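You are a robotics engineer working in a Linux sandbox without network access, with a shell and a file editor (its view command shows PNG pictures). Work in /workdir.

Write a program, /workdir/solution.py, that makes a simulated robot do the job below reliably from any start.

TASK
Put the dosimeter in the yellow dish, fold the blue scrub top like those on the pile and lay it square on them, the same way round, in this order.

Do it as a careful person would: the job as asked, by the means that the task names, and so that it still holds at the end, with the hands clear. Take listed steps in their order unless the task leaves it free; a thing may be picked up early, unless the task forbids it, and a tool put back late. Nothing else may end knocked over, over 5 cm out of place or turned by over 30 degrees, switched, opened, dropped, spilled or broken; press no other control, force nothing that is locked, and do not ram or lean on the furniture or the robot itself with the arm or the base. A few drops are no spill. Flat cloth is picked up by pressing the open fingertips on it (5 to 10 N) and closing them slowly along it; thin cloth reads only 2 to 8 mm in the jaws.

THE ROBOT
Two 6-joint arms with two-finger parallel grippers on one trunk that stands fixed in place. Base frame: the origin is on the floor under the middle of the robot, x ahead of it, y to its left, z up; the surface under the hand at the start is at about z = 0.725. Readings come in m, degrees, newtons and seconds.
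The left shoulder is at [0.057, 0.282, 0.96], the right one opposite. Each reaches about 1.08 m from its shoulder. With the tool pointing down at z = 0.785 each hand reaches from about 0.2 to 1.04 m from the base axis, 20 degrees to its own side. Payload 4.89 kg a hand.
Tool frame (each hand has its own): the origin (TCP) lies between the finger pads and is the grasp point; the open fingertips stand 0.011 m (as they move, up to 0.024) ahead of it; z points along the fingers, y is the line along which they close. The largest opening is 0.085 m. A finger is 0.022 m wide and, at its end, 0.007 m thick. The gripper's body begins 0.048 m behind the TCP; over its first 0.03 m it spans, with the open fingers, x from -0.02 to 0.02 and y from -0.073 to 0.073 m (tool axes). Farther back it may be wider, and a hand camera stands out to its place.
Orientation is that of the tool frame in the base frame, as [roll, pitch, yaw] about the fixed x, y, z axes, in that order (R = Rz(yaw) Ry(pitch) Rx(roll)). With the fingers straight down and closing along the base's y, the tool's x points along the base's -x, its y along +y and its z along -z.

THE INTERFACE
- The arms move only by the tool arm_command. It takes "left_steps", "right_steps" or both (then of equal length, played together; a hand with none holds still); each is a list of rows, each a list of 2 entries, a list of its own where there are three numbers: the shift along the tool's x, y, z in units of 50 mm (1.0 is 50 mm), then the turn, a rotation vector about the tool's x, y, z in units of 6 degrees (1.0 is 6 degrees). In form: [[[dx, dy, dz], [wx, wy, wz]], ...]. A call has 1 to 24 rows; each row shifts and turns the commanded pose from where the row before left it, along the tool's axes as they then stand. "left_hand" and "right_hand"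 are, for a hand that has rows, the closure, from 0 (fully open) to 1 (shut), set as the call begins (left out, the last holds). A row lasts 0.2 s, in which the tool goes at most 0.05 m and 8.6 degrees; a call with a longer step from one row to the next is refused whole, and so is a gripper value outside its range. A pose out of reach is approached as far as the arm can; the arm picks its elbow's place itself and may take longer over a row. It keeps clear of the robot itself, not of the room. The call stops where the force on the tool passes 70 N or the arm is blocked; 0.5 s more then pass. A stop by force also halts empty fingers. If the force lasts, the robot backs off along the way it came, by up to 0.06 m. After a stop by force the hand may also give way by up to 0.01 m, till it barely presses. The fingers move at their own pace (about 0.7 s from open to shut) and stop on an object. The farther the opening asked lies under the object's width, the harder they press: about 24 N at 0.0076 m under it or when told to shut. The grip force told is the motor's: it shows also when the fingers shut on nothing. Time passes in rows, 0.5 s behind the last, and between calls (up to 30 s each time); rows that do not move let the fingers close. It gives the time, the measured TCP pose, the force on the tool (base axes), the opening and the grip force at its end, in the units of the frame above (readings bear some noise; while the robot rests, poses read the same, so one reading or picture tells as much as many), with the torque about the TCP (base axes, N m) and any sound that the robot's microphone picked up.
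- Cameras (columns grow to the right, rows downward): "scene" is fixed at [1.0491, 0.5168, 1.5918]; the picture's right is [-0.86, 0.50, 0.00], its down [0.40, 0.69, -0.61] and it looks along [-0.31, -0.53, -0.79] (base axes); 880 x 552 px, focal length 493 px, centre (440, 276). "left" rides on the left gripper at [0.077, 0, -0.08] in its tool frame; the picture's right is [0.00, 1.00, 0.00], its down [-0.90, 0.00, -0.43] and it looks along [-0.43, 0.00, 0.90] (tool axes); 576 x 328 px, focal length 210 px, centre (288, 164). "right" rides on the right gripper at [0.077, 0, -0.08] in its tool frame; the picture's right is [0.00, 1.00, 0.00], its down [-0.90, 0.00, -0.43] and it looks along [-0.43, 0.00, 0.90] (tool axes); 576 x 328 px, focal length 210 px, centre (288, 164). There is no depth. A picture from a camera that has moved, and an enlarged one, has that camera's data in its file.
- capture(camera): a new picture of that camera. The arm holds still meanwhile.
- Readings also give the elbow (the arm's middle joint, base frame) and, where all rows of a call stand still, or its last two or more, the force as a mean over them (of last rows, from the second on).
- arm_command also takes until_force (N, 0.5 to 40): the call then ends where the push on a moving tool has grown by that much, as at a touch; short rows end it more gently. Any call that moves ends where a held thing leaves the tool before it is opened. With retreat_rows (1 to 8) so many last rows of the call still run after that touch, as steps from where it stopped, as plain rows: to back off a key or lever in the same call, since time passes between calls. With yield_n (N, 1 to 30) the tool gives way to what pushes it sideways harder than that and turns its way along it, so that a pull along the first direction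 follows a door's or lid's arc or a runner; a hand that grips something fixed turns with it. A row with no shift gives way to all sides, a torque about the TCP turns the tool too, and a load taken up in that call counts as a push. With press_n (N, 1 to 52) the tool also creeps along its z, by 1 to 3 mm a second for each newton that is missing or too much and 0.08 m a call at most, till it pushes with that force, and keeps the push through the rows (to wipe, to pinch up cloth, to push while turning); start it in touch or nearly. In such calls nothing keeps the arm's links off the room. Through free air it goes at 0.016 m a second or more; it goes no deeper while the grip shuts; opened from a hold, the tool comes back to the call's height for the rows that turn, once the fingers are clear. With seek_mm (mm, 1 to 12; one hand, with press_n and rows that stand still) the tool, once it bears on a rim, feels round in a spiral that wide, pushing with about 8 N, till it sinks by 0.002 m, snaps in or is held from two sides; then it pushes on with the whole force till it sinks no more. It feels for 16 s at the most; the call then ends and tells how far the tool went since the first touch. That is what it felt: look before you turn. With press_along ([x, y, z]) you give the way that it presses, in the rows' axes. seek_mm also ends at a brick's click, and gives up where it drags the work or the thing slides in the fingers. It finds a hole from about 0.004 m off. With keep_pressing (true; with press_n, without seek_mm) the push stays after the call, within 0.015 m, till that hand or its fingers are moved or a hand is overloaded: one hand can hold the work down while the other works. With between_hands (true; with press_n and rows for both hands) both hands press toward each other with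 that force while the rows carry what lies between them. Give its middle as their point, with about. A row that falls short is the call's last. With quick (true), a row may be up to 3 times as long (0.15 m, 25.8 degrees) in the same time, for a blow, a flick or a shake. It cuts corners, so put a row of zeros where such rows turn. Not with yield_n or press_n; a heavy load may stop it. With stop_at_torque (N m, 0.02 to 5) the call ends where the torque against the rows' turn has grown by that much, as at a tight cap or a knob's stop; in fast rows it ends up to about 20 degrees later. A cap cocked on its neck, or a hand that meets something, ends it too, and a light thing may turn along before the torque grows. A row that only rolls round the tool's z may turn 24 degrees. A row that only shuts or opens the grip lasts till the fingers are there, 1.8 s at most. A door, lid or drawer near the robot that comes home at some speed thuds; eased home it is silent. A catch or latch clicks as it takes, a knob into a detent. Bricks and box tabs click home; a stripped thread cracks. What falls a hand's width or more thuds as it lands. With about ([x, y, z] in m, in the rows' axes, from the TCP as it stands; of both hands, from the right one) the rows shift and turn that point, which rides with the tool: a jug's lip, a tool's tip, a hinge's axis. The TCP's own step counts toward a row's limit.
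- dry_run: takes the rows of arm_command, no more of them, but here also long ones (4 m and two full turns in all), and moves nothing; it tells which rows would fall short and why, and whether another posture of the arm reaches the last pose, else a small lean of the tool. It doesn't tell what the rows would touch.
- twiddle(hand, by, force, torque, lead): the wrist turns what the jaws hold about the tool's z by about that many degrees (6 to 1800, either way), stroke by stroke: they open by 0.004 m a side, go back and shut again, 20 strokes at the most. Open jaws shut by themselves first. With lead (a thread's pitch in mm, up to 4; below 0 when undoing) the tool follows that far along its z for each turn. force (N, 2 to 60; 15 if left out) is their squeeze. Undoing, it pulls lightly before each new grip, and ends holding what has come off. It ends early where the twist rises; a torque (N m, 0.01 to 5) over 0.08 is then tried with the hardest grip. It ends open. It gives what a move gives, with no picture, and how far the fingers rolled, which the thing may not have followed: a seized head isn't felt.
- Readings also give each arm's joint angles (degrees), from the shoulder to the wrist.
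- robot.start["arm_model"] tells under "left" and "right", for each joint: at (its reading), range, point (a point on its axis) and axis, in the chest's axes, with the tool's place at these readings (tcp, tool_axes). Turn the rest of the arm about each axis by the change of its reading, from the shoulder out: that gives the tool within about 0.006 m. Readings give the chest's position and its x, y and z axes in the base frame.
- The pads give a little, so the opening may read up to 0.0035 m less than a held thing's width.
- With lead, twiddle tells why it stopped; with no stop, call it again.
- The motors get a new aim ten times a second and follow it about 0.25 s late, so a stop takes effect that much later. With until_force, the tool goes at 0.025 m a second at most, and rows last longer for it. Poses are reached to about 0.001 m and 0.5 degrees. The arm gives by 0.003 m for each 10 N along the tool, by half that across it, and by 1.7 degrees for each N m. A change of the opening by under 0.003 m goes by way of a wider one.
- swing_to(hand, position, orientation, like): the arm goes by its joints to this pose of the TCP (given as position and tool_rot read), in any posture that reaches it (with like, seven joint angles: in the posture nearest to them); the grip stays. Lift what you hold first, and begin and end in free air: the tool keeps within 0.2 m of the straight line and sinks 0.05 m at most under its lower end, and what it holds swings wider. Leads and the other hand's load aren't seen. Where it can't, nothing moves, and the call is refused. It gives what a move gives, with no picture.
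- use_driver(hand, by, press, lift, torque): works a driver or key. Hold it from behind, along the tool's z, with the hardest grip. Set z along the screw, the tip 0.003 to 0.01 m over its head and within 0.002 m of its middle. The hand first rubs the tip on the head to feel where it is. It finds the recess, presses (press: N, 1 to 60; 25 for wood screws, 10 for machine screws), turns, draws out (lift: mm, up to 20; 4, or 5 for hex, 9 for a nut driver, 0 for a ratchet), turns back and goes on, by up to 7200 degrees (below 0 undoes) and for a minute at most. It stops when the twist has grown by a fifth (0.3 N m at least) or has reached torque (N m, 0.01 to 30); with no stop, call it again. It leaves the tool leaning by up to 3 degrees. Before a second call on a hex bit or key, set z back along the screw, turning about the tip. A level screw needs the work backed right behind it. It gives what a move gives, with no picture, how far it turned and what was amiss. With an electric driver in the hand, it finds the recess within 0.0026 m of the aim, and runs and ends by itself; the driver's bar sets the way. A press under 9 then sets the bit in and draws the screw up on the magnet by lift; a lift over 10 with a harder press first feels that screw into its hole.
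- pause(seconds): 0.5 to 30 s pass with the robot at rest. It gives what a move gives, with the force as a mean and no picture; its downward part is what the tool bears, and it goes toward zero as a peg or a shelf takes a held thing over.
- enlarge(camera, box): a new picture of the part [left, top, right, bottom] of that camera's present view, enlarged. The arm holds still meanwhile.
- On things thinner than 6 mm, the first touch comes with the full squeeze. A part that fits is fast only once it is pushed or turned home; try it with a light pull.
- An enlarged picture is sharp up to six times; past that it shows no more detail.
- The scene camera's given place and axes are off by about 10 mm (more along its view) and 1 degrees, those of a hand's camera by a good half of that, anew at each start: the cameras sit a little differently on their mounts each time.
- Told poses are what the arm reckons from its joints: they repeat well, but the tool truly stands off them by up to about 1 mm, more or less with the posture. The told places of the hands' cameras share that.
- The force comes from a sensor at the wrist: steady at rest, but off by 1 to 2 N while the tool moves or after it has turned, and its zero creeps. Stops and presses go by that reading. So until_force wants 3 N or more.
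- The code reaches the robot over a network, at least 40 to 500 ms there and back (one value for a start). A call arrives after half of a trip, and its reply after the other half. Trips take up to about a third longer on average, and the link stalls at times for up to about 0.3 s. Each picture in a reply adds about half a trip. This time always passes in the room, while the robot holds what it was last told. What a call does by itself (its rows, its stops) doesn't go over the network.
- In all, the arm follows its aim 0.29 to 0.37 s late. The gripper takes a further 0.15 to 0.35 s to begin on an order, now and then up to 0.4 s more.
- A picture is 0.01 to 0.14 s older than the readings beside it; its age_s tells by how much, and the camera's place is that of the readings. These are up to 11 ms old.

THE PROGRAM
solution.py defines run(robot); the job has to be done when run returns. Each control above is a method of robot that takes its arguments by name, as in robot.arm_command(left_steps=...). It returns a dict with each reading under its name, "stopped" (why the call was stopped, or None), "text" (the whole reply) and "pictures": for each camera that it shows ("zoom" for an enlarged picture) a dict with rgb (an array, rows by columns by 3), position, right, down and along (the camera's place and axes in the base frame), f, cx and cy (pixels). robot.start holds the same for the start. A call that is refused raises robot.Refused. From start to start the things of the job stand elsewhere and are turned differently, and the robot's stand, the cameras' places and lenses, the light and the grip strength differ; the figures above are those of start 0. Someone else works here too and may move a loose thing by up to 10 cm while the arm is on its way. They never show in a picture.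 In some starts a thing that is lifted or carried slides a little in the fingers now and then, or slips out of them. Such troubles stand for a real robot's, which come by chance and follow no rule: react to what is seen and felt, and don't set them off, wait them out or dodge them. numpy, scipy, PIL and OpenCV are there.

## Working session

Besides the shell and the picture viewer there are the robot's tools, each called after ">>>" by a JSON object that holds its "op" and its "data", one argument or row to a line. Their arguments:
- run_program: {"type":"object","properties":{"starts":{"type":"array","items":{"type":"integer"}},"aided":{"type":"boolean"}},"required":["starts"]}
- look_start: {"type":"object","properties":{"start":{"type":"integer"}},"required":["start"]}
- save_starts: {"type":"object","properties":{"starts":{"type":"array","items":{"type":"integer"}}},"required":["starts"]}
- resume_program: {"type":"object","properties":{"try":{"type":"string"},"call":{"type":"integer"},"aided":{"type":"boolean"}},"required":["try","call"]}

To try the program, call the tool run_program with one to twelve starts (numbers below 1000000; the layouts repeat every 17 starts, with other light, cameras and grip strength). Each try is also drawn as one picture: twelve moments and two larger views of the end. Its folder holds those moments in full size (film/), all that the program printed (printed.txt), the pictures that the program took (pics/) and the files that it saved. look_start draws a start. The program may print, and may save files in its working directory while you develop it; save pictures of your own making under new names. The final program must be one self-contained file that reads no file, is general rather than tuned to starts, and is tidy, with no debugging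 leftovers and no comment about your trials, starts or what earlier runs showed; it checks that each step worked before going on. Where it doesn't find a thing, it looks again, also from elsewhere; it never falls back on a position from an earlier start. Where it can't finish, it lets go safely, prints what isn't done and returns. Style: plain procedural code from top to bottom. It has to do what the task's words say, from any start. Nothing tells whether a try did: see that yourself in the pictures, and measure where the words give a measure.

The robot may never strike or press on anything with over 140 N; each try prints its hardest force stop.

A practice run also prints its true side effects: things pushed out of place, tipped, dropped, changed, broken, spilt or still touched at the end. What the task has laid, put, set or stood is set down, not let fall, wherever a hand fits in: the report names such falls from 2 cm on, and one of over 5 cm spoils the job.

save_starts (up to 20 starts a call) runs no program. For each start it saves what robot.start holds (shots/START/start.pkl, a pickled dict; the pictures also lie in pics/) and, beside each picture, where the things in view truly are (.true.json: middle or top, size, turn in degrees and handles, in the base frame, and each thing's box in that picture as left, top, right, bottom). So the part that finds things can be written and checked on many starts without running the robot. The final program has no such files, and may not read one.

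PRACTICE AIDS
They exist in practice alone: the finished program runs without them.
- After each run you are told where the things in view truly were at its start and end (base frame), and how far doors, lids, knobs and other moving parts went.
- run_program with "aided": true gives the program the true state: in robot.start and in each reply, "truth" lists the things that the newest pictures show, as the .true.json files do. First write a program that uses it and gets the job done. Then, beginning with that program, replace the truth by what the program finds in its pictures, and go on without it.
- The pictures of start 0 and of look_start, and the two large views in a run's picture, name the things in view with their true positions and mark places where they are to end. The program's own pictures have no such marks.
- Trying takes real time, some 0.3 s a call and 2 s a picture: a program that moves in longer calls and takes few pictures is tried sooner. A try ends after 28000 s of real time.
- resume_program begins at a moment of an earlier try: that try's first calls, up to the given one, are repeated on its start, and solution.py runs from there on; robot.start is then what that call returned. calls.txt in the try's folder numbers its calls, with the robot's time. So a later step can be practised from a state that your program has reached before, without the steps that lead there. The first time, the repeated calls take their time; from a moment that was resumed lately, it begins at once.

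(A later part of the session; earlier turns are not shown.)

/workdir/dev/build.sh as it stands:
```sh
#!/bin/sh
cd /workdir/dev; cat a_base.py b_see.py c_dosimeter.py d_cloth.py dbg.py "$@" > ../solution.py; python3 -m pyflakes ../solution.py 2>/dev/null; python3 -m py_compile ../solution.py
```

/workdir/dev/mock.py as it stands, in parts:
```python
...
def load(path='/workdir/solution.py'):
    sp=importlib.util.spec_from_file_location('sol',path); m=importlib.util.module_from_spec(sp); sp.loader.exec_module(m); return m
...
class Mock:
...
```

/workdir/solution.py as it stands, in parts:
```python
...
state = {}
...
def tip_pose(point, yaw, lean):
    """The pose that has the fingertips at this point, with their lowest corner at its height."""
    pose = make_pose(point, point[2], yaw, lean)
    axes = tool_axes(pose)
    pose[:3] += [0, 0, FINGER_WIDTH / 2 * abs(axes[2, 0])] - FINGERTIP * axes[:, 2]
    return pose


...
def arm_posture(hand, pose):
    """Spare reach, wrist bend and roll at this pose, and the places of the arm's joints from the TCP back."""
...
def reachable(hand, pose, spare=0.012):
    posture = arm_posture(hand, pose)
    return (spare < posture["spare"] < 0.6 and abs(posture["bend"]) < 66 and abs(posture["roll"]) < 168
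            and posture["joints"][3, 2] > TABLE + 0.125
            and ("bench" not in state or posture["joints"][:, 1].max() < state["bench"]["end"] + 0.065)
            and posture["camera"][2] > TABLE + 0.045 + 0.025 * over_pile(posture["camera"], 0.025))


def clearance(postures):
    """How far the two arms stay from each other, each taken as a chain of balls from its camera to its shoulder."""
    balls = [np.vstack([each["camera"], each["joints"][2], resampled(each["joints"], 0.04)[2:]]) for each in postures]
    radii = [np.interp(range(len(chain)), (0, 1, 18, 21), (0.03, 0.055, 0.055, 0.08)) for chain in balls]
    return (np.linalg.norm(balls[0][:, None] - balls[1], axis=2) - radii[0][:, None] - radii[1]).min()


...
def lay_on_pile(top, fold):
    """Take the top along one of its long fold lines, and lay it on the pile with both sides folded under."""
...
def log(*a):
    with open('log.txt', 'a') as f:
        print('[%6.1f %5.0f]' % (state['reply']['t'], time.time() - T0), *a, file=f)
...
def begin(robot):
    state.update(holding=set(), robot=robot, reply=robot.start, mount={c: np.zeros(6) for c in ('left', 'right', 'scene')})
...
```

```bash
cd /workdir/dev; cat b_see.py c_dosimeter.py
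```

```text
# ---------------------------------------------------------------- the bench and the cloth in pictures

CELL = 0.002
GRID = np.stack(np.meshgrid(np.arange(0.4, 1.3, CELL), np.arange(-0.9, 1.1, CELL), indexing="ij"), -1)

# Half of the top's edge, from the back of the neck round to the hem: (across, down from the neck points).
HALF_TOP = np.array([(0, 0.016), (0.04, 0.012), (0.074, 0), (0.086, 0.015), (0.14, 0.039), (0.2, 0.068),
                     (0.36, 0.186), (0.255, 0.297), (0.22, 0.272), (0.225, 0.665), (0, 0.665)])
FRONT_NECKLINE = np.array([(0, 0.108), (0.026, 0.103), (0.053, 0.084), (0.074, 0.054)])
TOP_LENGTH, HALF_BODY, HALF_SPAN = HALF_TOP[-1, 1], HALF_TOP[-2, 0], HALF_TOP[6, 0]


def blueness(rgb):
    """Positive where the picture is clearly bluer than the bench."""
    red, _, blue = cv2.GaussianBlur(rgb.astype(np.float32), (0, 0), 0.6).transpose(2, 0, 1)
    tint = (blue - red) / (blue + red + 12)
    return tint - np.percentile(tint, 35) - 0.13


def sample(view, image, points, z):
    """The image's values where these points of the level plane at height z show in the view."""
    points = np.concatenate([points, np.full_like(points[..., :1], z)], -1)
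    pixels = to_pixels(view, points).astype(np.float32)
    return cv2.remap(image.astype(np.float32), pixels, None, cv2.INTER_LINEAR)


def in_picture(view, points, z):
    pixels = to_pixels(view, np.concatenate([points, np.full_like(points[..., :1], z)], -1))
    return np.all((pixels > 3) & (pixels < np.array(view["rgb"].shape[1::-1]) - 4), -1)


def cloth_map(view, z):
    return sample(view, blueness(view["rgb"]), GRID, z) > 0


def to_cells(points):
    return np.round((np.asarray(points) - GRID[0, 0])[..., ::-1] / CELL).astype(np.int32)


def resampled(line, step):
    along = np.append(0, np.cumsum(np.linalg.norm(np.diff(line, axis=0), axis=1)))
    return np.stack([np.interp(np.arange(0, along[-1], step), along, column) for column in line.T], -1)


def outlines(mask):
    """The anticlockwise outlines of a map's large patches, the largest first."""
    mask = cv2.morphologyEx(mask.astype(np.uint8), cv2.MORPH_CLOSE, np.ones((3, 3)))
    found = []
    for contour in sorted(cv2.findContours(mask, cv2.RETR_EXTERNAL, cv2.CHAIN_APPROX_NONE)[0],
                          key=cv2.contourArea, reverse=True):
        if cv2.contourArea(contour) * CELL ** 2 > 0.02:
            line = ndimage.gaussian_filter1d(GRID[contour[:, 0, 1], contour[:, 0, 0]], 1.0, axis=0, mode="wrap")
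            found.append(resampled(np.vstack([line, line[:1]]), CELL))
    return found


def frame(degrees):
    """Rows: the way across a garment (to the left when its collar is ahead) and the way down it."""
    return np.array([unit(degrees + 90), -unit(degrees)])


def place(garment, points):
    return garment["origin"] + np.asarray(points) @ frame(garment["heading"])


def local(garment, points):
    return (np.asarray(points) - garment["origin"]) @ frame(garment["heading"]).T


def first_step(view, lines):
    """The size and the number of the first of these lines on the bench along which the brightness steps sharply."""
    shades = sample(view, np.log(cv2.GaussianBlur(view["rgb"].mean(2), (0, 0), 0.8) + 8), lines, TABLE)
    seen = in_picture(view, lines, TABLE)
    steps = np.abs(np.median((shades[4:] - shades[:-4]) * (seen[4:] & seen[:-4]), axis=1))
    peaks = np.flatnonzero((steps > 0.04) & (steps == ndimage.maximum_filter1d(steps, 15)))
    return (steps[peaks[0]], peaks[0] + 2) if len(peaks) else (0.0, 0)


def find_bench(view):
    """The bench's near edge as x = slope y + x0 and the y of its left end, or None."""
    pile = corners(state["pile"])
    ys, slopes = view["position"][1] + np.linspace(-0.3, 0.3, 61), np.linspace(-0.09, 0.09, 19)
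    xs = pile[:, 0].min() - np.arange(-0.01, 0.3, 0.002)
    steps = [first_step(view, np.stack(np.broadcast_arrays(xs[:, None] + slope * (ys - ys.mean()), ys), -1))
             for slope in slopes]
    (sharpness, number), slope = max(zip(steps, slopes))
    edge = {"origin": np.array([xs[number], ys.mean()]), "heading": -np.degrees(slope)}
    lines = place(edge, np.stack(np.meshgrid(np.arange(0.1, 0.8, 0.003), np.linspace(-0.13, -0.02, 23), indexing="ij"), -1))
    end_sharpness, number = first_step(view, lines)
    if not (sharpness and end_sharpness):
        return None
    return {"slope": slope, "x0": edge["origin"] @ [1, -slope], "end": lines[number, :, 1].mean()}


def bench_edge(y):
    return state["bench"]["slope"] * y + state["bench"]["x0"]


def fit_rectangle(outline, degrees):
    """The rectangle, headed about this way, that the middle parts of the outline's four sides follow."""
    box = {"origin": (outline.min(0) + outline.max(0)) / 2, "heading": degrees}
    for _ in range(3):
        points = local(box, outline)
        low, high = points.min(0), points.max(0)
        share = (points - low) / (high - low)
        sides = [points[(np.abs(share[:, 1] - 0.55) < 0.33) & (np.abs(share[:, 0] - k) < 0.5)] for k in (0, 1)]
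        ends = [points[(np.abs(share[:, 0] - 0.5) < 0.2) & (np.abs(share[:, 1] - k) < 0.5)] for k in (0, 1)]
        (right, left), (top, bottom) = [np.median(s[:, 0]) for s in sides], [np.median(e[:, 1]) for e in ends]
        top -= HALF_TOP[1, 1]
        slope = np.mean([np.polyfit(side[:, 1], side[:, 0], 1)[0] for side in sides])
        box = {"origin": place(box, [(left + right) / 2, top]), "heading": box["heading"] - np.degrees(slope),
               "width": left - right, "length": bottom - top}
    return box


def find_pile(view):
    """The blue patch that is a rectangle of a folded garment's size, or None."""
    z = TABLE + 0.5 * PILE_HEIGHT
    for outline in outlines(cloth_map(view, z)):
        _, size, angle = cv2.minAreaRect(outline.astype(np.float32))
        if (0.24 < min(size) < 0.35 and 0.33 < max(size) < 0.45 and in_picture(view, outline, z).all()
                and cv2.contourArea(outline.astype(np.float32)) > 0.86 * size[0] * size[1]):
            return fit_rectangle(outline, wrap(angle if size[0] > size[1] else angle + 90, 180))
    return None


def corners(box, margin=0.0):
    half, bottom = box["width"] / 2 + margin, box["length"] + margin
    return place(box, [(half, -margin), (half, bottom), (-half, bottom), (-half, -margin)])


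def find_loose_cloth(view):
    """The outline of the cloth beside the pile, or None."""
    mask = cloth_map(view, TABLE + 0.004).astype(np.uint8)
    foot = corners(state["pile"], 0.012)
    top = to_level(view, to_pixels(view, np.column_stack([foot, [TABLE + PILE_HEIGHT] * 4])), TABLE)
    cv2.fillConvexPoly(mask, cv2.convexHull(to_cells(np.vstack([foot, top]))), 0)
    return next(iter(outlines(mask)), None)


def directions(line, reach, mode="wrap"):
    index = np.arange(len(line))
    way = np.take(line, index + reach, 0, mode=mode) - np.take(line, index - reach, 0, mode=mode)
    return way / np.maximum(np.linalg.norm(way, axis=1, keepdims=True), 1e-9)


PATTERN = resampled(np.vstack([HALF_TOP, HALF_TOP[-2::-1] * [-1, 1]]), 0.004)
PATTERN_WAYS = directions(PATTERN, 1)
OUT, DOWN = np.abs(PATTERN[:, 0]), PATTERN[:, 1]
PARTS = {"collar": (OUT < 0.1) & (DOWN < 0.1), "shoulder": (OUT >= 0.1) & (OUT < 0.21) & (DOWN < 0.1),
         "sleeve": (OUT >= 0.21) & (DOWN < 0.3), "flank": (OUT > 0.2) & (DOWN > 0.3) & (DOWN < 0.5),
         "corner": np.hypot(OUT - HALF_BODY, DOWN - TOP_LENGTH) < 0.1}


def on_bench(outline):
    """The part of an outline that is not hanging over the bench's edge, and its directions."""
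    kept = outline[:, 0] > bench_edge(outline[:, 1]) - 0.035
    return outline[kept], directions(outline, 2)[kept]


def snap(top, outline, weight, slack):
    """The top's place moved till its weighted edge follows the outline, with how well each bit of the edge does."""
    points, ways = on_bench(outline)
    tree, top = cKDTree(points), dict(top)
    for widen in (2.5, 2.0, 1.5, 1.2, 1.0, 1.0, 1.0):
        edge = place(top, PATTERN)
        distance, nearest = tree.query(edge)
        alike = np.sum(PATTERN_WAYS @ frame(top["heading"]) * ways[nearest], 1)
        fit = np.exp(-(distance / slack / widen) ** 2 - 10 * (1 - alike) / widen)
        normal = ways[nearest] @ [[0, 1], [-1, 0]]
        rows = np.column_stack([normal, np.sum((edge - top["origin"]) * ways[nearest], 1)])
        gaps = np.sum((points[nearest] - edge) * normal, 1)
        trusted = rows.T * fit * weight
        step = np.linalg.solve(trusted @ rows + np.diag([0.3, 0.3, 0.02]), trusted @ gaps)
        top.update(origin=top["origin"] + step[:2], heading=wrap(top["heading"] + np.degrees(step[2])))
    return dict(top, fit=fit, score=float(fit @ weight) * 0.004)


def fit_top(seen):
    """The place of a flat top, headed to the right, whose near edge the most of the seen outline follows."""
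    points, ways = (each[::3] for each in on_bench(seen["outline"]))
    weight = np.select([PARTS["collar"], PATTERN[:, 0] > 0, DOWN < 0.3], [2.0, 0.0, 1.3], 0.4)
    guesses = []
    for degrees in range(-164, -48, 4):
        found, own = np.nonzero(ways @ (PATTERN_WAYS @ frame(degrees)).T > 0.96)
        origins = points[found] - PATTERN[own] @ frame(degrees)
        votes, xs, ys = np.histogram2d(*origins.T, [np.arange(0.4, 1.3, 0.008), np.arange(-0.6, 1.1, 0.008)],
                                       weights=weight[own])
        votes = ndimage.gaussian_filter(votes, 1.0)
        row, column = np.unravel_index(votes.argmax(), votes.shape)
        guesses.append((votes.max(), {"origin": np.array([xs[row], ys[column]]) + 0.004, "heading": degrees}))
    guesses = sorted(guesses, key=lambda guess: -guess[0])[:14]
    return max((snap(seen | top, seen["outline"], weight, 0.014) for _, top in guesses), key=lambda top: top["score"])


def find_neckline(view, top, z):
    """The top's place moved to where the dark seam of its front neckline shows, or None."""
    seam = resampled(np.vstack([FRONT_NECKLINE[:0:-1] * [-1, 1], FRONT_NECKLINE]), 0.003)
    outward = directions(seam, 3, "clip") @ [[0, 1], [-1, 0]]
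    shifts = np.array(list(itertools.product(np.arange(-0.039, 0.04, 0.0015), repeat=2)))
    seams = np.vstack([seam * [narrowed, 1] + shifts[:, None] for narrowed in (1.0, 0.89)])
    blur = 0.0013 * view["f"] / length(np.append(top["origin"], z) - view["position"])
    shades = cv2.GaussianBlur(np.log(view["rgb"][..., 1:].mean(2) + 1), (0, 0), blur)
    on, beside = (sample(view, shades, place(top, seams + out * outward), z) for out in (0, 0.007))
    contrasts = np.median(ndimage.gaussian_filter1d(beside - on, 2, axis=1), axis=1)
    if contrasts.max() < 0.07:
        return None
    return dict(top, origin=place(top, shifts[contrasts.argmax() % len(shifts)]))


def grain(rgb):
    """The weave of the cloth in a picture, brought to an even strength, and zero elsewhere."""
    cloth = ndimage.binary_erosion(blueness(rgb) > 0, iterations=2).astype(float)
    shade = np.log(rgb.mean(2) + 4) * cloth
    fine, coarse = (ndimage.gaussian_filter(shade, blur) / (ndimage.gaussian_filter(cloth, blur) + 1e-6) for blur in (0.8, 3))
    detail = (fine - coarse) * cloth
    return detail / np.sqrt(ndimage.gaussian_filter(detail ** 2, 3) + 1e-6)


def cloth_heights(views, points):
    """The height over the bench at which the weave agrees best in the views, for a map of points; -1 off the cloth."""
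    heights, grains, agreement = np.arange(0, 0.13, 0.002), [grain(view["rgb"]) for view in views], []
    for height in heights:
        seen = [sample(view, image, points, TABLE + height) for view, image in zip(views, grains)]
        agreement.append(cv2.GaussianBlur(sum(a * b for a, b in itertools.combinations(seen, 2)), (0, 0), 2.5))
    best = np.max(agreement, 0)
    cloth = ndimage.binary_opening(ndimage.binary_fill_holes(best > 0.5 * np.percentile(best, 70)), iterations=3)
    return np.where(cloth, ndimage.median_filter(heights[np.argmax(agreement, 0)], 9), -1)


# ---------------------------------------------------------------- looking round, and the dosimeter

SEARCH_SPOTS = (("right", (0.82, -0.3), 0), ("left", (0.8, 0.15), 0), ("right", (0.8, -0.1), 70),
                ("left", (0.8, -0.1), -70), ("right", (0.85, -0.6), -40), ("left", (0.85, 0.5), 40))
MOUNT_VIEWS = ((0, 0.45, (0, -0.1)), (80, 0.4, (-0.7, -0.2)), (80, 0.24, (0, -0.3)),
               (0, 0.24, (0, -0.1)), (-80, 0.24, (0, -0.3)), (-80, 0.4, (0.7, -0.2)))


def view_from(hand, pose):
    """Take this hand to the pose and the other one, if it is free, out of the way, and look."""
    ways = {hand: pose} if state["holding"] else {OTHER[hand]: rest_pose(OTHER[hand]), hand: pose}
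    if move(ways, BRISK, {each: FULL_OPENING for each in ways}):
        for each in ways:
            move({each: ways[each]})
    return look(hand)


def search(finder, name):
    """Look over the bench from one place after another until the finder finds its thing."""
    for hand, spot, yaw in SEARCH_SPOTS:
        view = view_from(hand, viewing_pose(hand, np.append(spot, TABLE), 0.58, yaw, spot=(0, -0.14)))
        found = finder(view)
        if found is None:
            found = finder(look_closer(hand, view, np.append(spot, TABLE), 0.2))
        if found is not None:
            return found
    raise Trouble(f"the {name} is nowhere to be seen")


def locate(hand, finder, name, last_seen, distance):
    """Find a thing from right above, beginning where it was last seen."""
    for yaw in (0, 50, -50, 0):
        last_seen = last_seen or search(finder, name)
        target = np.append(last_seen["centre"], last_seen["z"])
        view = view_from(hand, viewing_pose(hand, target, distance, bearing(hand, target) + yaw, spot=(0, -0.25)))
        last_seen = finder(view)
        if last_seen and length(last_seen["centre"] - target[:2]) < 0.05:
            return last_seen
    raise Trouble(f"the {name} cannot be made out")


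def calibrate(hand, dosimeter):
    """Learn how the hand's camera sits on its mount from how the dosimeter shows from several sides."""
    for turn in (0, 20, -20):
        dosimeter = locate(hand, find_dosimeter, "dosimeter", dosimeter, 0.28)
        target = np.append(dosimeter["centre"], dosimeter["z"])
        sightings = []
        for yaw, distance, spot in MOUNT_VIEWS:
            view = view_from(hand, viewing_pose(hand, target, distance, bearing(hand, target) + yaw + turn, spot=spot))
            picture = raw_close_up(hand, view, target, 0.09)
            view = corrected(picture, state["mount"][hand])
            found = find_dosimeter(view)
            if found:
                sightings.append((picture, to_pixels(view, np.append(found["centre"], target[2]))))

        def misses(guess):
            angles = [(to_pixels(corrected(picture, guess[:6]), np.append(guess[6:], target[2])) - pixel) / picture["f"]
                      for picture, pixel in sightings]
            return np.concatenate([np.ravel(angles) / 0.002, guess[:3] / 0.006, guess[3:6] / 0.01])

        if len(sightings) >= 5:
            fit = least_squares(misses, np.append(np.zeros(6), target[:2]))
            if np.abs(fit.fun[:-6]).max() < 3:
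                state["mount"][hand] = fit.x[:6]
                break
    return dosimeter


def middle_of(pile):
    return np.append(place(pile, (0, pile["length"] / 2)), TABLE + PILE_HEIGHT)


def look_at_pile(shift=(0.0, 0.0)):
    pose = viewing_pose("right", middle_of(state["pile"]), 0.5, 0, (-8, 0), (0, -0.12))
    return view_from("right", shifted(pose, *shift))


def measure_pile():
    """Look where the pile is now; where other cloth touches it, its place stays as it was last seen."""
    state["pile"] = find_pile(look_at_pile()) or state["pile"]
    return state["pile"]


def look_round():
    """Find the pile, the dosimeter and the bench's edges, and calibrate the hands' cameras; gives the dosimeter."""
    state["pile"] = search(find_pile, "pile")
    dosimeter = calibrate("right", calibrate("left", None))
    pile_side = corners(measure_pile())[:, 1].max()
    for aside in (0.42, 0.5, 0.36):
        bench = find_bench(view_from("left", make_pose([0.58, pile_side + aside], TABLE + 0.5, 0, (3, 0))))
        if bench:
            state["bench"] = bench
            return dosimeter
    raise Trouble("the bench's edges cannot be made out")


def lower_until_touch(hand, pose):
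    """Come down on the pose and a little beyond it; gives how far over it the touch came."""
    move({hand: shifted(pose, dz=-0.004)}, 0.04, until_force=4)
    return pose_of(hand)[2] - pose[2]


def carry_dosimeter(hand, dosimeter, target, floor):
    """Take the dosimeter, carry it just clear of the pile and set it down at the target, this high over the bench."""
    foot = dosimeter["z"] - DOSIMETER_HEIGHT
    grip = best_poses({hand: grip_choices(hand, dosimeter["centre"], foot + 0.003, dosimeter["along"] + 90, (0, 90))})[hand]
    across = DOSIMETER_SIZE[int(abs(wrap(grip[5] - dosimeter["along"], 180)) > 45)]
    move({hand: [above(hand, grip, 0.1), shifted(grip, dz=0.035)]}, opening={hand: across + 0.026})
    move({hand: grip}, 0.05, until_force=6)
    if pose_of(hand)[2] < grip[2] + 0.008:
        set_fingers({hand: 0.0})
        if abs(reading(hand, "finger_gap") - across) < 0.008:
            clear, turn = PILE_HEIGHT + 0.009, bearing(hand, target) - bearing(hand, grip)
            begin = shifted(grip, dz=TABLE + clear - foot)
            end = tip_pose(np.append(target, 0), grip[5] + turn, length(grip[3:5]) * unit(heading(grip[3:5]) + turn))
            end[2] = begin[2]
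            if not move({hand: [begin] * 3 + [end] * 2}, 0.18):
                if lower_until_touch(hand, shifted(end, dz=floor - clear)) > 0.013:
                    move({hand: [end] * 3 + [begin] * 2}, 0.18)
                    lower_until_touch(hand, grip)
        set_fingers({hand: across + 0.012})
    move({hand: [above(hand, pose_of(hand), height) for height in (0.03, 0.1)]})


def put_dosimeter_in_dish(dosimeter):
    dish = None
    for _ in range(8):
        dish = locate("right", find_dish, "dish", dish, 0.3)
        if holds_dosimeter(look("right"), dish):
            return
        dosimeter = locate("right", find_dosimeter, "dosimeter", dosimeter, 0.25)
        try:
            carry_dosimeter("right", dosimeter, dish["centre"], DISH_FLOOR)
        except OutOfReach:
            move({"right": rest_pose("right")}, BRISK)
            x, y = dosimeter["centre"]
            carry_dosimeter("left", dosimeter, np.array([max(x - 0.15, bench_edge(y) + 0.06), y]), 0.0)
    raise Trouble("the dosimeter does not get into the dish")
```

```bash
cd /workdir; sh dev/build.sh; cat dev/turn.py; python3 dev/turn.py nv runs/019_start{51,61,65,53,54} 2>&1 | tail -20; cat dev/m4.sh; cat dev/mock4.py
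```

```text
"""turn.py rundirs: planned poses of the lay's turn, from each run's own solution.py"""
import sys,re,pickle,glob,os; sys.path.insert(0,'/workdir/dev'); dirs=[os.path.abspath(d) for d in sys.argv[2:]]; own=sys.argv[1]; sys.argv=sys.argv[:1]
from mock import *
from numpy import array
os.chdir('/tmp/mk'); np.set_printoptions(precision=2,suppress=True,linewidth=200)
for d in dirs:
    txt=open(d+'/log.txt').read()
    if '>> lay_on_pile' not in txt: continue
    m=load(d+'/solution.py' if own[0]=='o' else '/workdir/solution.py'); rb=Mock(m,0); m.begin(rb); np.set_printoptions(precision=2)
    i=txt.index('>> lay_on_pile'); n=re.findall(r'pic(\d+) (\w+)',txt[:i])[-1]
    st=pickle.load(open(d+'/v%03d_%s.pkl'%(int(n[0]),n[1]),'rb'))['state']; m.state.update(st); m.state['holding']=set()
    if 'bench' not in st: m.state['bench']=dict(slope=st['edge'][0],x0=st['edge'][1],end=1.)
    top,fold=[eval(x) for x in re.findall(r'\{.*?\}',txt[i:].split('\n')[0])]
    m.move({h:m.rest_pose(h) for h in m.HANDS}); W=[]; mv=m.move
    def move(w,*a,**k):
        if len(m.state['holding'])==2 and isinstance(w.get('left'),list): W.append(w)
        return mv(w,*a,**k)
    m.move=move; m.peek=lambda *a:None; m.lay_on_pile(top,fold)
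    calls=re.findall(r'call\d+ (\d+r [\d.]+s)',txt[i:])[4:7]
    print(d[-11:],'FAILED' if 'fell short' in txt[i:] or 'STOP' in txt[i:] else 'ok',calls)
    for L,R in (zip(W[0]['left'],W[0]['right']) if own[1:]!='l' else zip(sum([w['left'] for w in W[1:]],[]),sum([w['right'] for w in W[1:]],[]))):
        P=[m.arm_posture('left',L),m.arm_posture('right',R)]; f=m.facing({'left':m.tip_of(L),'right':m.tip_of(R)})
        seg=[[np.linspace(p['joints'][k],p['joints'][k+1],12) for k in range(6)]+[p['camera'][None]] for p in P]
        names='tool link off fore elb upper cam'.split()
        D=sorted((np.linalg.norm(a[:,None]-b,axis=2).min(),names[k]+'-'+names[l]) for k,a in enumerate(seg[0]) for l,b in enumerate(seg[1]))
        if own[1:] or -40<f<70: print('  f%4.0f'%f,L,R,'clr %.3f'%m.clearance(P),' '.join('%s %.3f'%(n,x) for x,n in D[:3]))
  f -78 [   0.89    0.4     1.29   29.99   -0.65 -151.46] [ 0.66  0.34  1.28 33.45 42.4  -3.26] clr 0.065 link-tool 0.171 off-tool 0.171 elb-cam 0.215
  f -53 [   0.87    0.41    1.29   24.     -0.38 -127.01] [ 0.68  0.25  1.29 28.42 30.93 17.83] clr 0.114 link-tool 0.223 off-tool 0.223 tool-tool 0.239
  f -29 [   0.83    0.4     1.3    17.99   -0.48 -102.56] [ 0.71  0.18  1.3  26.56 24.3  40.61] clr 0.165 tool-tool 0.251 link-tool 0.275 off-tool 0.275
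  f  -4 [  0.78   0.37   1.3   11.97  -0.78 -78.11] [ 0.76  0.12  1.3  28.46 22.05 65.06] clr 0.176 tool-tool 0.253 link-tool 0.315 off-tool 0.315
  f  20 [  0.73   0.32   1.3    5.94  -0.85 -53.65] [ 0.8   0.09  1.3  34.74 23.61 89.51] clr 0.163 tool-tool 0.250 link-tool 0.326 off-tool 0.334
  f  45 [  0.69   0.25   1.31   0.     0.   -29.2 ] [  0.84   0.07   1.3   40.66  25.51 113.96] clr 0.132 tool-tool 0.239 tool-link 0.279 link-tool 0.288
  f  69 [ 0.65  0.17  1.31  0.    0.   -4.75] [  0.87   0.07   1.31  46.1   28.13 138.41] clr 0.084 tool-tool 0.194 tool-link 0.204 tool-off 0.221
  f  93 [  0.63   0.08   1.32  20.67 -12.19  19.7 ] [  0.87   0.08   1.31  45.93  28.39 162.86] clr 0.036 tool-link 0.136 tool-off 0.136 cam-link 0.159
019_start54 FAILED ['2r 1.1s', '24r 6.3s', '23r 5.5s']
  f -92 [   0.94    0.14    0.87    5.71   -1.83 -164.72] [ 0.69  0.14  0.87  4.46  4.01 -4.48] clr 0.044 link-tool 0.153 off-tool 0.153 link-link 0.155
  f -92 [   0.94    0.17    0.96   11.55   -3.25 -164.72] [ 0.69  0.18  0.96  8.68  8.28 -9.25] clr 0.038 link-tool 0.148 off-tool 0.148 link-link 0.156
  f -92 [   0.94    0.21    1.05   10.69  -14.48 -164.72] [  0.69   0.21   1.05   8.44   8.53 -14.01] clr 0.058 link-tool 0.167 off-tool 0.167 link-link 0.178
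  f -82 [   0.93    0.25    1.17   23.56   -4.59 -154.72] [ 0.68  0.21  1.17 16.88 17.07 -8.78] clr 0.041 link-tool 0.151 off-tool 0.151 link-link 0.187
  f -72 [   0.91    0.29    1.29   35.6    -5.34 -144.72] [ 0.68  0.21  1.29 25.33 25.58 -3.55] clr 0.050 link-tool 0.159 off-tool 0.159 link-cam 0.196
  f -46 [   0.88    0.28    1.29   29.58   -5.03 -117.98] [ 0.71  0.1   1.29 23.38 18.79 18.43] clr 0.130 tool-tool 0.238 link-tool 0.240 off-tool 0.240
  f -19 [  0.83   0.25   1.3   23.44  -5.15 -91.24] [ 0.75  0.01  1.3  25.46 15.87 45.16] clr 0.169 tool-tool 0.251 link-tool 0.307 off-tool 0.308
  f   8 [  0.78   0.2    1.3   17.18  -5.38 -64.5 ] [ 0.81 -0.05  1.3  26.92 13.25 71.9 ] clr 0.164 tool-tool 0.250 link-tool 0.320 tool-link 0.322
  f  35 [  0.72   0.11   1.31  10.9   -5.02 -37.77] [ 0.85 -0.09  1.3  33.28 13.72 98.64] clr 0.145 tool-tool 0.244 tool-link 0.280 link-link 0.290
  f  61 [  0.68   0.01   1.31  15.07  -9.85 -11.03] [  0.89  -0.11   1.31  39.35  14.69 125.38] clr 0.101 tool-link 0.211 tool-off 0.211 tool-tool 0.218
  f  88 [  0.66  -0.09   1.31  31.83 -27.4   15.71] [  0.9   -0.12   1.32  39.5   14.27 152.11] clr 0.037 tool-link 0.141 tool-off 0.141 cam-link 0.176
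cd /workdir; (python3 dev/mock4.py 0 1 2 3 4 5 6 7 8 > /tmp/m1.txt 2>&1 &  python3 dev/mock4.py 9 10 11 12 13 14 15 16 > /tmp/m2.txt 2>&1; wait); cut -c1-170 /tmp/m1.txt /tmp/m2.txt | head -45
"""reach test of the cloth actions over the layouts"""
import sys; args=sys.argv[1:]; sys.argv=sys.argv[:1]
exec(open('/workdir/dev/mock2.py').read())
import os,traceback,warnings,time; warnings.simplefilter('ignore')
for st in args or range(17):
    l=LAY[str(st)]; l.setdefault('dos',[0.7,l['c'][1]+.25]); l.setdefault('dish',[0.7,l['c'][1]-.25]); l.setdefault('top',[0.85,l['c'][1]+.58])
    m=load(); rb=M2(m,int(st)); m.begin(rb); rb.dos=np.array([5,5.])
    S=m.state; S['bench']=dict(slope=0,x0=l['xe'],end=l['end']); S['pile']={'origin':np.array(l['c'])+0.18*m.unit(l['yaw']),'heading':l['yaw'],'width':.28,'length':.36}
    ps=m.right_end()-.065; xe=l['xe']; print('== layout',st,'xe',xe,'ps %.2f'%ps,end=' ')
    def T(name,f,hold=None):
        t=rb.r['t']; c=time.time()
        try:
            r=f(); print(name,'%.0f/%.1f'%(rb.r['t']-t,time.time()-c),end=' '); return r
        except Exception as e:
            print('\n  FAIL',name,repr(e) if isinstance(e,m.Trouble) else repr(e)[:60], [x.lineno for x in traceback.extract_tb(sys.exc_info()[2])][2:4]); S['holding']=set(hold or [])
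    def mk(h,o,keep=None):
        P=m.PATTERN.copy()
        if keep: P[:,1]=np.clip(P[:,1],*keep)
        return m.resampled(m.place({'heading':h,'origin':np.array(o)},np.vstack([P,P[:1]])),.002)
    df=m.drag_flat; last={}
    def df2(*a):
        r=df(*a); last.update(r); print('[%.2f %.0f]'%(r['origin'][0]-xe,r['heading']),end=''); return r
    m.drag_flat=df2
    queue=[lambda:mk(-110,[xe+.2,ps+.4])*.4+.6*np.array([xe+.2,ps+.4]),lambda:mk(-110,[xe+.1,ps+.08])*.5+.5*np.array([xe+.1,ps+.08]),lambda:mk(-130.,[xe+.25,ps+.2]),lambda:mk(-130.,[xe+.25,ps+.05]),lambda:mk(-117.,[xe+.25,ps+.1]),lambda:mk(-117.,[xe+.25,ps+.1]),lambda:mk(5,[xe+.8,ps+.44],(.2,1)),
           lambda:mk(last['heading'],m.place(last,(0,-.65))),lambda:mk(last['heading'],m.place(last,(0,-.36)),(0,.37))]
    lac=m.look_at_cloth
    def fake():
        r=lac(); return dict(r,outline=queue.pop(0)())
    faces=[False,True,True]
    def face(t,z):
        if len(faces)==2 and len(queue)==4: queue.pop(0)
        return (dict(t,origin=m.place(t,(0,-float(os.environ.get("DL",0))))) if len(faces)==0 else t) if faces.pop(0) else None
    mv=m.move
    m.move=lambda w,*a,**k: None if k.get('until_force')==3 else mv(w,*a,**k)
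    m.look_at_cloth=fake; m.look_for_neckline=face
    S.update(slack=1.01,closing=0)
    top=T('open',lambda:m.open_out())
    T('S0',lambda:m.spread_from_sleeves(top))
    T('S180',m.spread_from_hem)
    r=T('T',m.fold_in_two)
    m.find_pile=lambda v:None
    T('push',m.bring_pile_in_reach)
    T('lay',lambda:m.lay_on_pile(*m.measure_folded(r)))
    m.cloth_heights=lambda v,p:np.pad(np.full(np.array(p.shape[:2])-40,.06),20)
    T('clear',m.clear_pile); T('back',m.put_pile_back); T('down',m.put_down)
    print()
```

```bash
cd /workdir; grep -H "^\[.*\] pat" runs/019*/log.txt | cut -c1-120; cat dev/corn.py; cat dev/chk.py; cat dev/ev.sh
```

```text
runs/019_start51/log.txt:[ 572.4  5622] pat [ 0.69  -0.313] 0.04243554880250165
runs/019_start52/log.txt:[ 710.2  6716] pat [ 0.983 -0.103] 0.031227991886365564
runs/019_start53/log.txt:[ 323.8  3728] pat [ 0.662 -0.208] 0.04221105769139636
runs/019_start54/log.txt:[ 321.7  3215] pat [ 0.702 -0.396] 0.043924956374486665
runs/019_start55/log.txt:[ 306.9  3309] pat [0.908 0.015] 0.037735201410033045
runs/019_start56/log.txt:[ 383.8  3856] pat [ 0.783 -0.098] 0.03523422341297346
runs/019_start59/log.txt:[ 296.5  3266] pat [ 0.805 -0.104] 0.040491810951368036
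runs/019_start60/log.txt:[ 659.1  5946] pat [ 0.753 -0.385] 0.052293864462085324
"""corn.py rundirs: the free corner on each poorly fitted lay"""
exec(open('/workdir/dev/lib.py').read())
import re
ims=[]
for d in sys.argv[1:]:
    txt=open(d+'/log.txt').read()
    for m in re.finditer(r"pic(\d+) left\b(?:(?!pic\d).)*?<< fit_top [^\n]*'score': ([\d.]+)",txt,re.S):
        if float(m[2])>.72: continue
        v=PV(d+'/v%03d_left.pkl'%int(m[1])); o=find_loose_cloth(v); im=top_image(v); top=fit_top({'outline':o})
        p=free_corner(o)[0]; cv2.circle(im,tuple(to_cells(p)),6,(255,0,0),-1); cv2.circle(im,tuple(to_cells(tip_toward(o,115)[0])),6,(255,255,0),-1)
        im=cv2.resize(crop(im,pile_side()+.36,.48)[30:350].copy(),None,fx=.45,fy=.45,interpolation=cv2.INTER_AREA)
        cv2.putText(im,'%s#%s %.2f %s far%.2f %s'%(d[-2:],m[1],top['score'],'R' if trails_on_right(o) else 'L',length(p-FOOT['right'])-.97,'NECK' if find_neckline(v,top,TABLE+.004) else ''),(2,138),0,.38,(255,255,0),1); ims.append(im)
tile(ims,7)
"""chk.py rundirs: replay check_on_pile on stored views"""
exec(open('/workdir/dev/lib.py').read())
import re
for d in sys.argv[1:]:
  txt=open(d+'/log.txt').read()
  for m in re.finditer(r'\] << lay_on_pile',txt):
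    ns=re.findall(r'pic(\d+) rightZ',txt[m.end():])[:3]
    views=[PV(d+'/v%03d_rightZ.pkl'%int(n)) for n in ns]; pile=state['pile']; H=cloth_heights(views,place(pile,PILE_MAP))-PILE_HEIGHT
    scan_pile=lambda:(views[0],H)
    aside, short = np.abs(PILE_MAP[..., 0]) - pile["width"] / 2, pile["length"] - PILE_MAP[..., 1]
    outside = np.max([aside, -short, -PILE_MAP[..., 1] - 0.005], 0)
    t=['%.3f:%.0f'%(b,np.sum(H[(outside < -b) & (PILE_MAP[..., 1] > 0.07) & (short - aside > 0.06)]<.003)*.04) for b in (.025,.022,.019,.016)]
    u=['%.3f:%.1f'%(b,np.sum(H[outside>b]>=-PILE_HEIGHT)*.04) for b in (.012,.015,.02)]
    try: check_on_pile(); r='ok'
    except Trouble as e: r=e
    print(d,t,u,r)
for d in "$@"; do echo "== $d"; grep -E "TROUBLE|STOP|<< fit_top|<< far_edge|<< measure_folded|<< find_bench|<< find_pile|>> (open_out|turn_over|spread_from|fold_in|push_pile|lay_on|check_on|clear_pile|carry_dos)|<< (check_on|hang_before)" $d/log.txt | grep -v "until_force" | sed -E "s/'outline': '\.\.', //; s/'fit': '\.\.', //; s/array//g; s/'hand': '[a-z]*', //; s/; the commanded.*//" | cut -c1-${W:-190}; done
```

```bash
cd /workdir; python3 dev/turn.py nv runs/019_start* runs/018_start* 2>&1 | grep -A1 "_start" | grep -v "^--" | cut -c1-130 | paste - - | awk '{$2="";$3="";$4="";$5="";$6="";$7="";$8=""; print}' | cut -c1-150
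```

```text
019_start51        f -96 [ 0.99 0.13 0.87 17.18 -5.37 -166.65] [ 0.74 0.15 0.87 13.77 11.59 -5.75] clr 0.031 link-tool 0.141 off-tool
019_start52        f -97 [ 0.98 0.14 0.87 17.2 -5.31 -169.41] [ 0.73 0.16 0.87 18.18 15.67 -8.09] clr 0.043 link-tool 0.153 off-tool
019_start53        f -98 [ 0.92 0.24 0.87 5.27 2.86 -171.46] [ 0.66 0.28 0.87 7.87 9.06 -9.82] clr 0.038 fore-link 0.149 fore-too
019_start54        f -92 [ 0.94 0.14 0.87 5.71 -1.83 -164.72] [ 0.69 0.14 0.87 4.46 4.01 -4.48] clr 0.044 link-tool 0.153 off-tool
019_start55        f-100 [ 0.94 0.25 0.87 5.89 -1.14 -168.26] [ 0.68 0.29 0.87 7.91 9.02 -7.43] clr 0.037 fore-link 0.148 fore-too
019_start56        f -97 [ 0.98 0.15 0.87 9.89 -15.04 -168.33] [ 0.73 0.17 0.87 4.51 3.96 -7.5 ] clr 0.031 link-tool 0.141 off-tool
019_start58        f -93 [ 0.94 0.14 0.87 5.71 -1.85 -164.25] [ 0.69 0.15 0.87 4.44 4.03 -4.09] clr 0.041 link-tool 0.149 off-tool
019_start59        f -93 [ 0.94 0.19 0.87 5.8 -1.52 -163.81] [ 0.69 0.2 0.87 4.26 4.23 -3.73] clr 0.042 link-tool 0.151 off-tool
019_start60        f -92 [ 0.94 0.13 0.87 11.41 -3.73 -164.5 ] [ 0.69 0.14 0.87 8.98 7.96 -4.3 ] clr 0.043 link-tool 0.153 off-tool
019_start61        f-105 [ 0.97 0.18 0.87 6.93 -9.8 -55.38] [ 0.72 0.24 0.87 8.51 8.46 -13.13] clr 0.036 link-tool 0.146 off-tool
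019_start65        f-103 [ 0.96 0.2 0.87 5.83 -1.42 -54.66] [ 0.7 0.25 0.87 8.29 8.68 -12.53] clr 0.034 fore-tool 0.147 fore-lin
018_start39        f-101 [ 0.97 0.14 0.87 11.47 -3.54 -169.31] [ 0.73 0.18 0.87 13.38 12.04 -8.01] clr 0.039 link-tool 0.148 off-tool
018_start40        f -93 [ 0.98 0.14 0.87 17.23 -5.21 -166.9 ] [ 0.73 0.15 0.87 13.73 11.64 -6.3 ] clr 0.036 link-tool 0.146 off-tool
018_start43        f -95 [ 0.93 0.13 0.87 5.69 -1.89 -165.03] [ 0.69 0.15 0.87 8.95 8. -4.75] clr 0.046 link-tool 0.156 off-tool
018_start47        f -90 [ 0.94 0.14 0.87 11.43 -3.66 -164.46] [ 0.7 0.14 0.87 9.04 7.9 -4.27] clr 0.037 link-tool 0.147 off-tool
018_start50        f-101 [ 0.91 0.27 0.87 0. 0. -160.76] [ 0.65 0.31 0.87 7.54 9.34 -13.46] clr 0.026 fore-link 0.138 fo
```

```bash
cd /workdir; cat > dev/gp.py <<'E'
"""gp.py rundirs: the lay's grip options"""
import sys,re,pickle,glob,os; sys.path.insert(0,'/workdir/dev'); dirs=[os.path.abspath(d) for d in sys.argv[1:]]; sys.argv=sys.argv[:1]
from mock import *
from numpy import array
import itertools
os.chdir('/tmp/mk'); np.set_printoptions(precision=2,suppress=True,linewidth=200)
for d in dirs:
    txt=open(d+'/log.txt').read()
    if '>> lay_on_pile' not in txt: continue
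    m=load('/workdir/solution.py'); rb=Mock(m,0); m.begin(rb); np.set_printoptions(precision=2)
    i=txt.index('>> lay_on_pile'); n=re.findall(r'pic(\d+) (\w+)',txt[:i])[-1]
    st=pickle.load(open(d+'/v%03d_%s.pkl'%(int(n[0]),n[1]),'rb'))['state']; m.state.update(st); m.state['holding']=set()
    top,fold=[eval(x) for x in re.findall(r'\{.*?\}',txt[i:].split('\n')[0])]
    class X(Exception): pass
    def bp(choices):
        within={h:[] for h in choices}
        for h,f in within.items():
            for c,p,y,l in sorted(choices[h],key=lambda c:c[0]):
                P=m.tip_pose(p,y,l)
                if m.reachable(h,P): f.append((c,P,m.arm_posture(h,P)))
                if len(f)==30: break
        R=[]
        for a,b in itertools.product(*within.values()):
            room=m.clearance([a[2],b[2]]); R.append((a[0]+b[0]+1000*max(.036-room,0),room,a[1],b[1]))
        R.sort(key=lambda r:r[0]); print(d[-11:],top['heading'],st['pile']['heading'])
        for r in R[:2]+[r for r in R if r[1]>.025][:5]: print('  %.1f %.3f'%r[:2],r[2],r[3])
        raise X()
    m.best_poses=bp
    try: m.lay_on_pile(top,fold)
    except X: pass
E
python3 dev/gp.py runs/019_start{61,65,51}; grep -A4 ">> lay_on_pile" runs/019_start{51,61,65}/log.txt | grep call | cut -c1-220
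```

```text
019_start61 169.913 3.3730419357854102
  110.1 0.026 [  0.97   0.14   0.75   6.87  -9.84 -55.09] [  0.73   0.2    0.75   5.91  -1.05 -10.09]
  111.9 0.030 [  0.97   0.14   0.75   6.87  -9.84 -55.09] [  0.72   0.2    0.75  11.81  -2.1  -10.09]
  110.1 0.026 [  0.97   0.14   0.75   6.87  -9.84 -55.09] [  0.73   0.2    0.75   5.91  -1.05 -10.09]
  111.9 0.030 [  0.97   0.14   0.75   6.87  -9.84 -55.09] [  0.72   0.2    0.75  11.81  -2.1  -10.09]
  115.7 0.032 [  0.96   0.14   0.75  10.3  -14.76 -55.09] [  0.72   0.2    0.75  11.81  -2.1  -10.09]
  117.7 0.045 [  0.96   0.14   0.75  10.3  -14.76 -55.09] [  0.72   0.2    0.75  17.72  -3.15 -10.09]
  123.3 0.038 [   0.96    0.13    0.75   11.96    1.03 -175.09] [ 0.72  0.19  0.75 29.89  2.57  4.91]
019_start65 170.624 5.313643239513619
  100.3 0.035 [  0.96   0.16   0.75   6.99  -9.75 -54.38] [ 0.71  0.21  0.75  5.92 -0.98 -9.38]
  103.1 0.001 [   0.96    0.15    0.75    5.97    0.59 -174.38] [ 0.71  0.21  0.74  0.   -0.   -9.38]
  100.3 0.035 [  0.96   0.16   0.75   6.99  -9.75 -54.38] [ 0.71  0.21  0.75  5.92 -0.98 -9.38]
  105.1 0.036 [  0.96   0.16   0.75   6.99  -9.75 -54.38] [ 0.7   0.21  0.75 11.84 -1.95 -9.38]
  111.1 0.042 [  0.95   0.16   0.75  10.48 -14.63 -54.38] [ 0.7   0.21  0.75 11.84 -1.95 -9.38]
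  114.9 0.032 [  0.96   0.16   0.75   6.99  -9.75 -54.38] [ 0.7   0.21  0.75 17.76 -2.93 -9.38]
  116.4 0.036 [   0.95    0.15    0.75   11.94    1.18 -174.38] [ 0.7   0.21  0.75 23.88  2.35  5.62]
019_start51 178.653 3.8319850659889094
  102.8 0.030 [   0.99    0.08    0.75   23.32    5.66 -166.35] [ 0.73  0.1   0.75 23.99 -0.56 -1.35]
  102.9 0.042 [   0.99    0.08    0.75   23.32    5.66 -166.35] [ 0.73  0.1   0.75 29.99 -0.71 -1.35]
  102.8 0.030 [   0.99    0.08    0.75   23.32    5.66 -166.35] [ 0.73  0.1   0.75 23.99 -0.56 -1.35]
  102.9 0.042 [   0.99    0.08    0.75   23.32    5.66 -166.35] [ 0.73  0.1   0.75 29.99 -0.71 -1.35]
  145.9 0.032 [  0.99   0.09   0.75  16.57 -17.36 -46.35] [ 0.74  0.1   0.75 12.   -0.28 -1.35]
  148.2 0.049 [  0.99   0.09   0.75  16.57 -17.36 -46.35] [ 0.74  0.1   0.75 18.   -0.42 -1.35]
  154.2 0.065 [  0.99   0.09   0.75  16.57 -17.36 -46.35] [ 0.73  0.1   0.75 23.99 -0.56 -1.35]
runs/019_start51/log.txt-[ 248.6  2559] call133 8r 3.7s l [0.96, 0.089, 0.881, 16, -18, -46] F[0.1, 0.4, -0.1] g0.0601 r [0.713, 0.079, 0.875, 18, -1, -1] F[-3.8, -2.6, -0.4] g0.0601 {'quick': True} 
runs/019_start51/log.txt-[ 250.6  2572] call134 6r 2.0s l [0.989, 0.083, 0.751, 17, -18, -47] F[-0.6, 0.9, 6.5] g0.0604 r [0.736, 0.101, 0.75, 18, -1, -2] F[-3.9, -3.3, 5.7] g0.0601  
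runs/019_start51/log.txt-[ 253.1  2611] call135 2r 2.5s l [0.988, 0.083, 0.755, 17, -17, -46] F[-1.0, -1.4, 7.7] g0.0297 r [0.736, 0.101, 0.754, 18, 0, -1] F[-1.4, -2.6, 8.0] g0.0290 {'press_n': 7.0} 
runs/019_start51/log.txt-[ 513.9  5133] call242 12r 3.6s l [0.946, 0.088, 0.877, 23, 5, -167] F[1.5, -0.5, -0.6] g0.0604 r [0.696, 0.063, 0.876, 29, -2, -3] F[-3.6, -3.3, 0.0] g0.0604 {'quick': True} 
runs/019_start51/log.txt-[ 515.8  5141] call243 6r 1.9s l [0.976, 0.075, 0.751, 24, 5, -168] F[1.6, -0.3, 4.4] g0.0604 r [0.722, 0.083, 0.75, 30, -1, -3] F[-4.1, -4.3, 6.2] g0.0607  
runs/019_start51/log.txt-[ 518.3  5170] call244 2r 2.5s l [0.977, 0.075, 0.755, 24, 5, -168] F[1.3, -0.8, 9.0] g0.0290 r [0.721, 0.083, 0.754, 31, -1, -3] F[-3.0, -2.8, 8.4] g0.0304 {'press_n': 7.0} 
runs/019_start61/log.txt-[ 292.4  2726] call137 9r 4.9s l [0.935, 0.142, 0.878, 11, -15, -55] F[0.6, 2.6, -0.9] g0.0605 r [0.697, 0.171, 0.876, 18, -3, -10] F[0.9, -6.2, 3.0] g0.0605 {'quick': True} 
runs/019_start61/log.txt-[ 294.6  2738] call138 6r 2.2s l [0.964, 0.135, 0.75, 10, -15, -55] F[-0.2, 2.6, 4.3] g0.0609 r [0.723, 0.191, 0.75, 18, -3, -10] F[0.1, -6.9, 7.5] g0.0609  
runs/019_start61/log.txt-[ 296.6  2769] call139 2r 2.0s l [0.964, 0.134, 0.754, 10, -15, -55] F[-1.7, 1.0, 8.2] g0.0311 r [0.722, 0.192, 0.754, 18, -3, -10] F[3.6, -6.0, 8.9] g0.0304 {'press_n': 7.0} 
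runs/019_start65/log.txt-[ 268.4  2486] call136 9r 4.5s l [0.928, 0.162, 0.879, 7, -10, -54] F[-1.1, 2.9, 0.0] g0.0604 r [0.682, 0.181, 0.875, 12, -2, -9] F[0.2, 1.7, -1.1] g0.0600 {'quick': True} 
runs/019_start65/log.txt-[ 270.4  2500] call137 6r 2.0s l [0.955, 0.154, 0.749, 7, -10, -54] F[-0.3, 3.5, 4.2] g0.0604 r [0.704, 0.205, 0.749, 12, -2, -10] F[0.2, 1.3, 3.5] g0.0604  
runs/019_start65/log.txt-[ 272.9  2543] call138 2r 2.5s l [0.955, 0.154, 0.754, 7, -10, -54] F[-2.4, 2.5, 6.3] g0.0296 r [0.705, 0.205, 0.753, 12, -2, -10] F[2.2, 0.7, 7.1] g0.0300 {'press_n': 7.0} 
```

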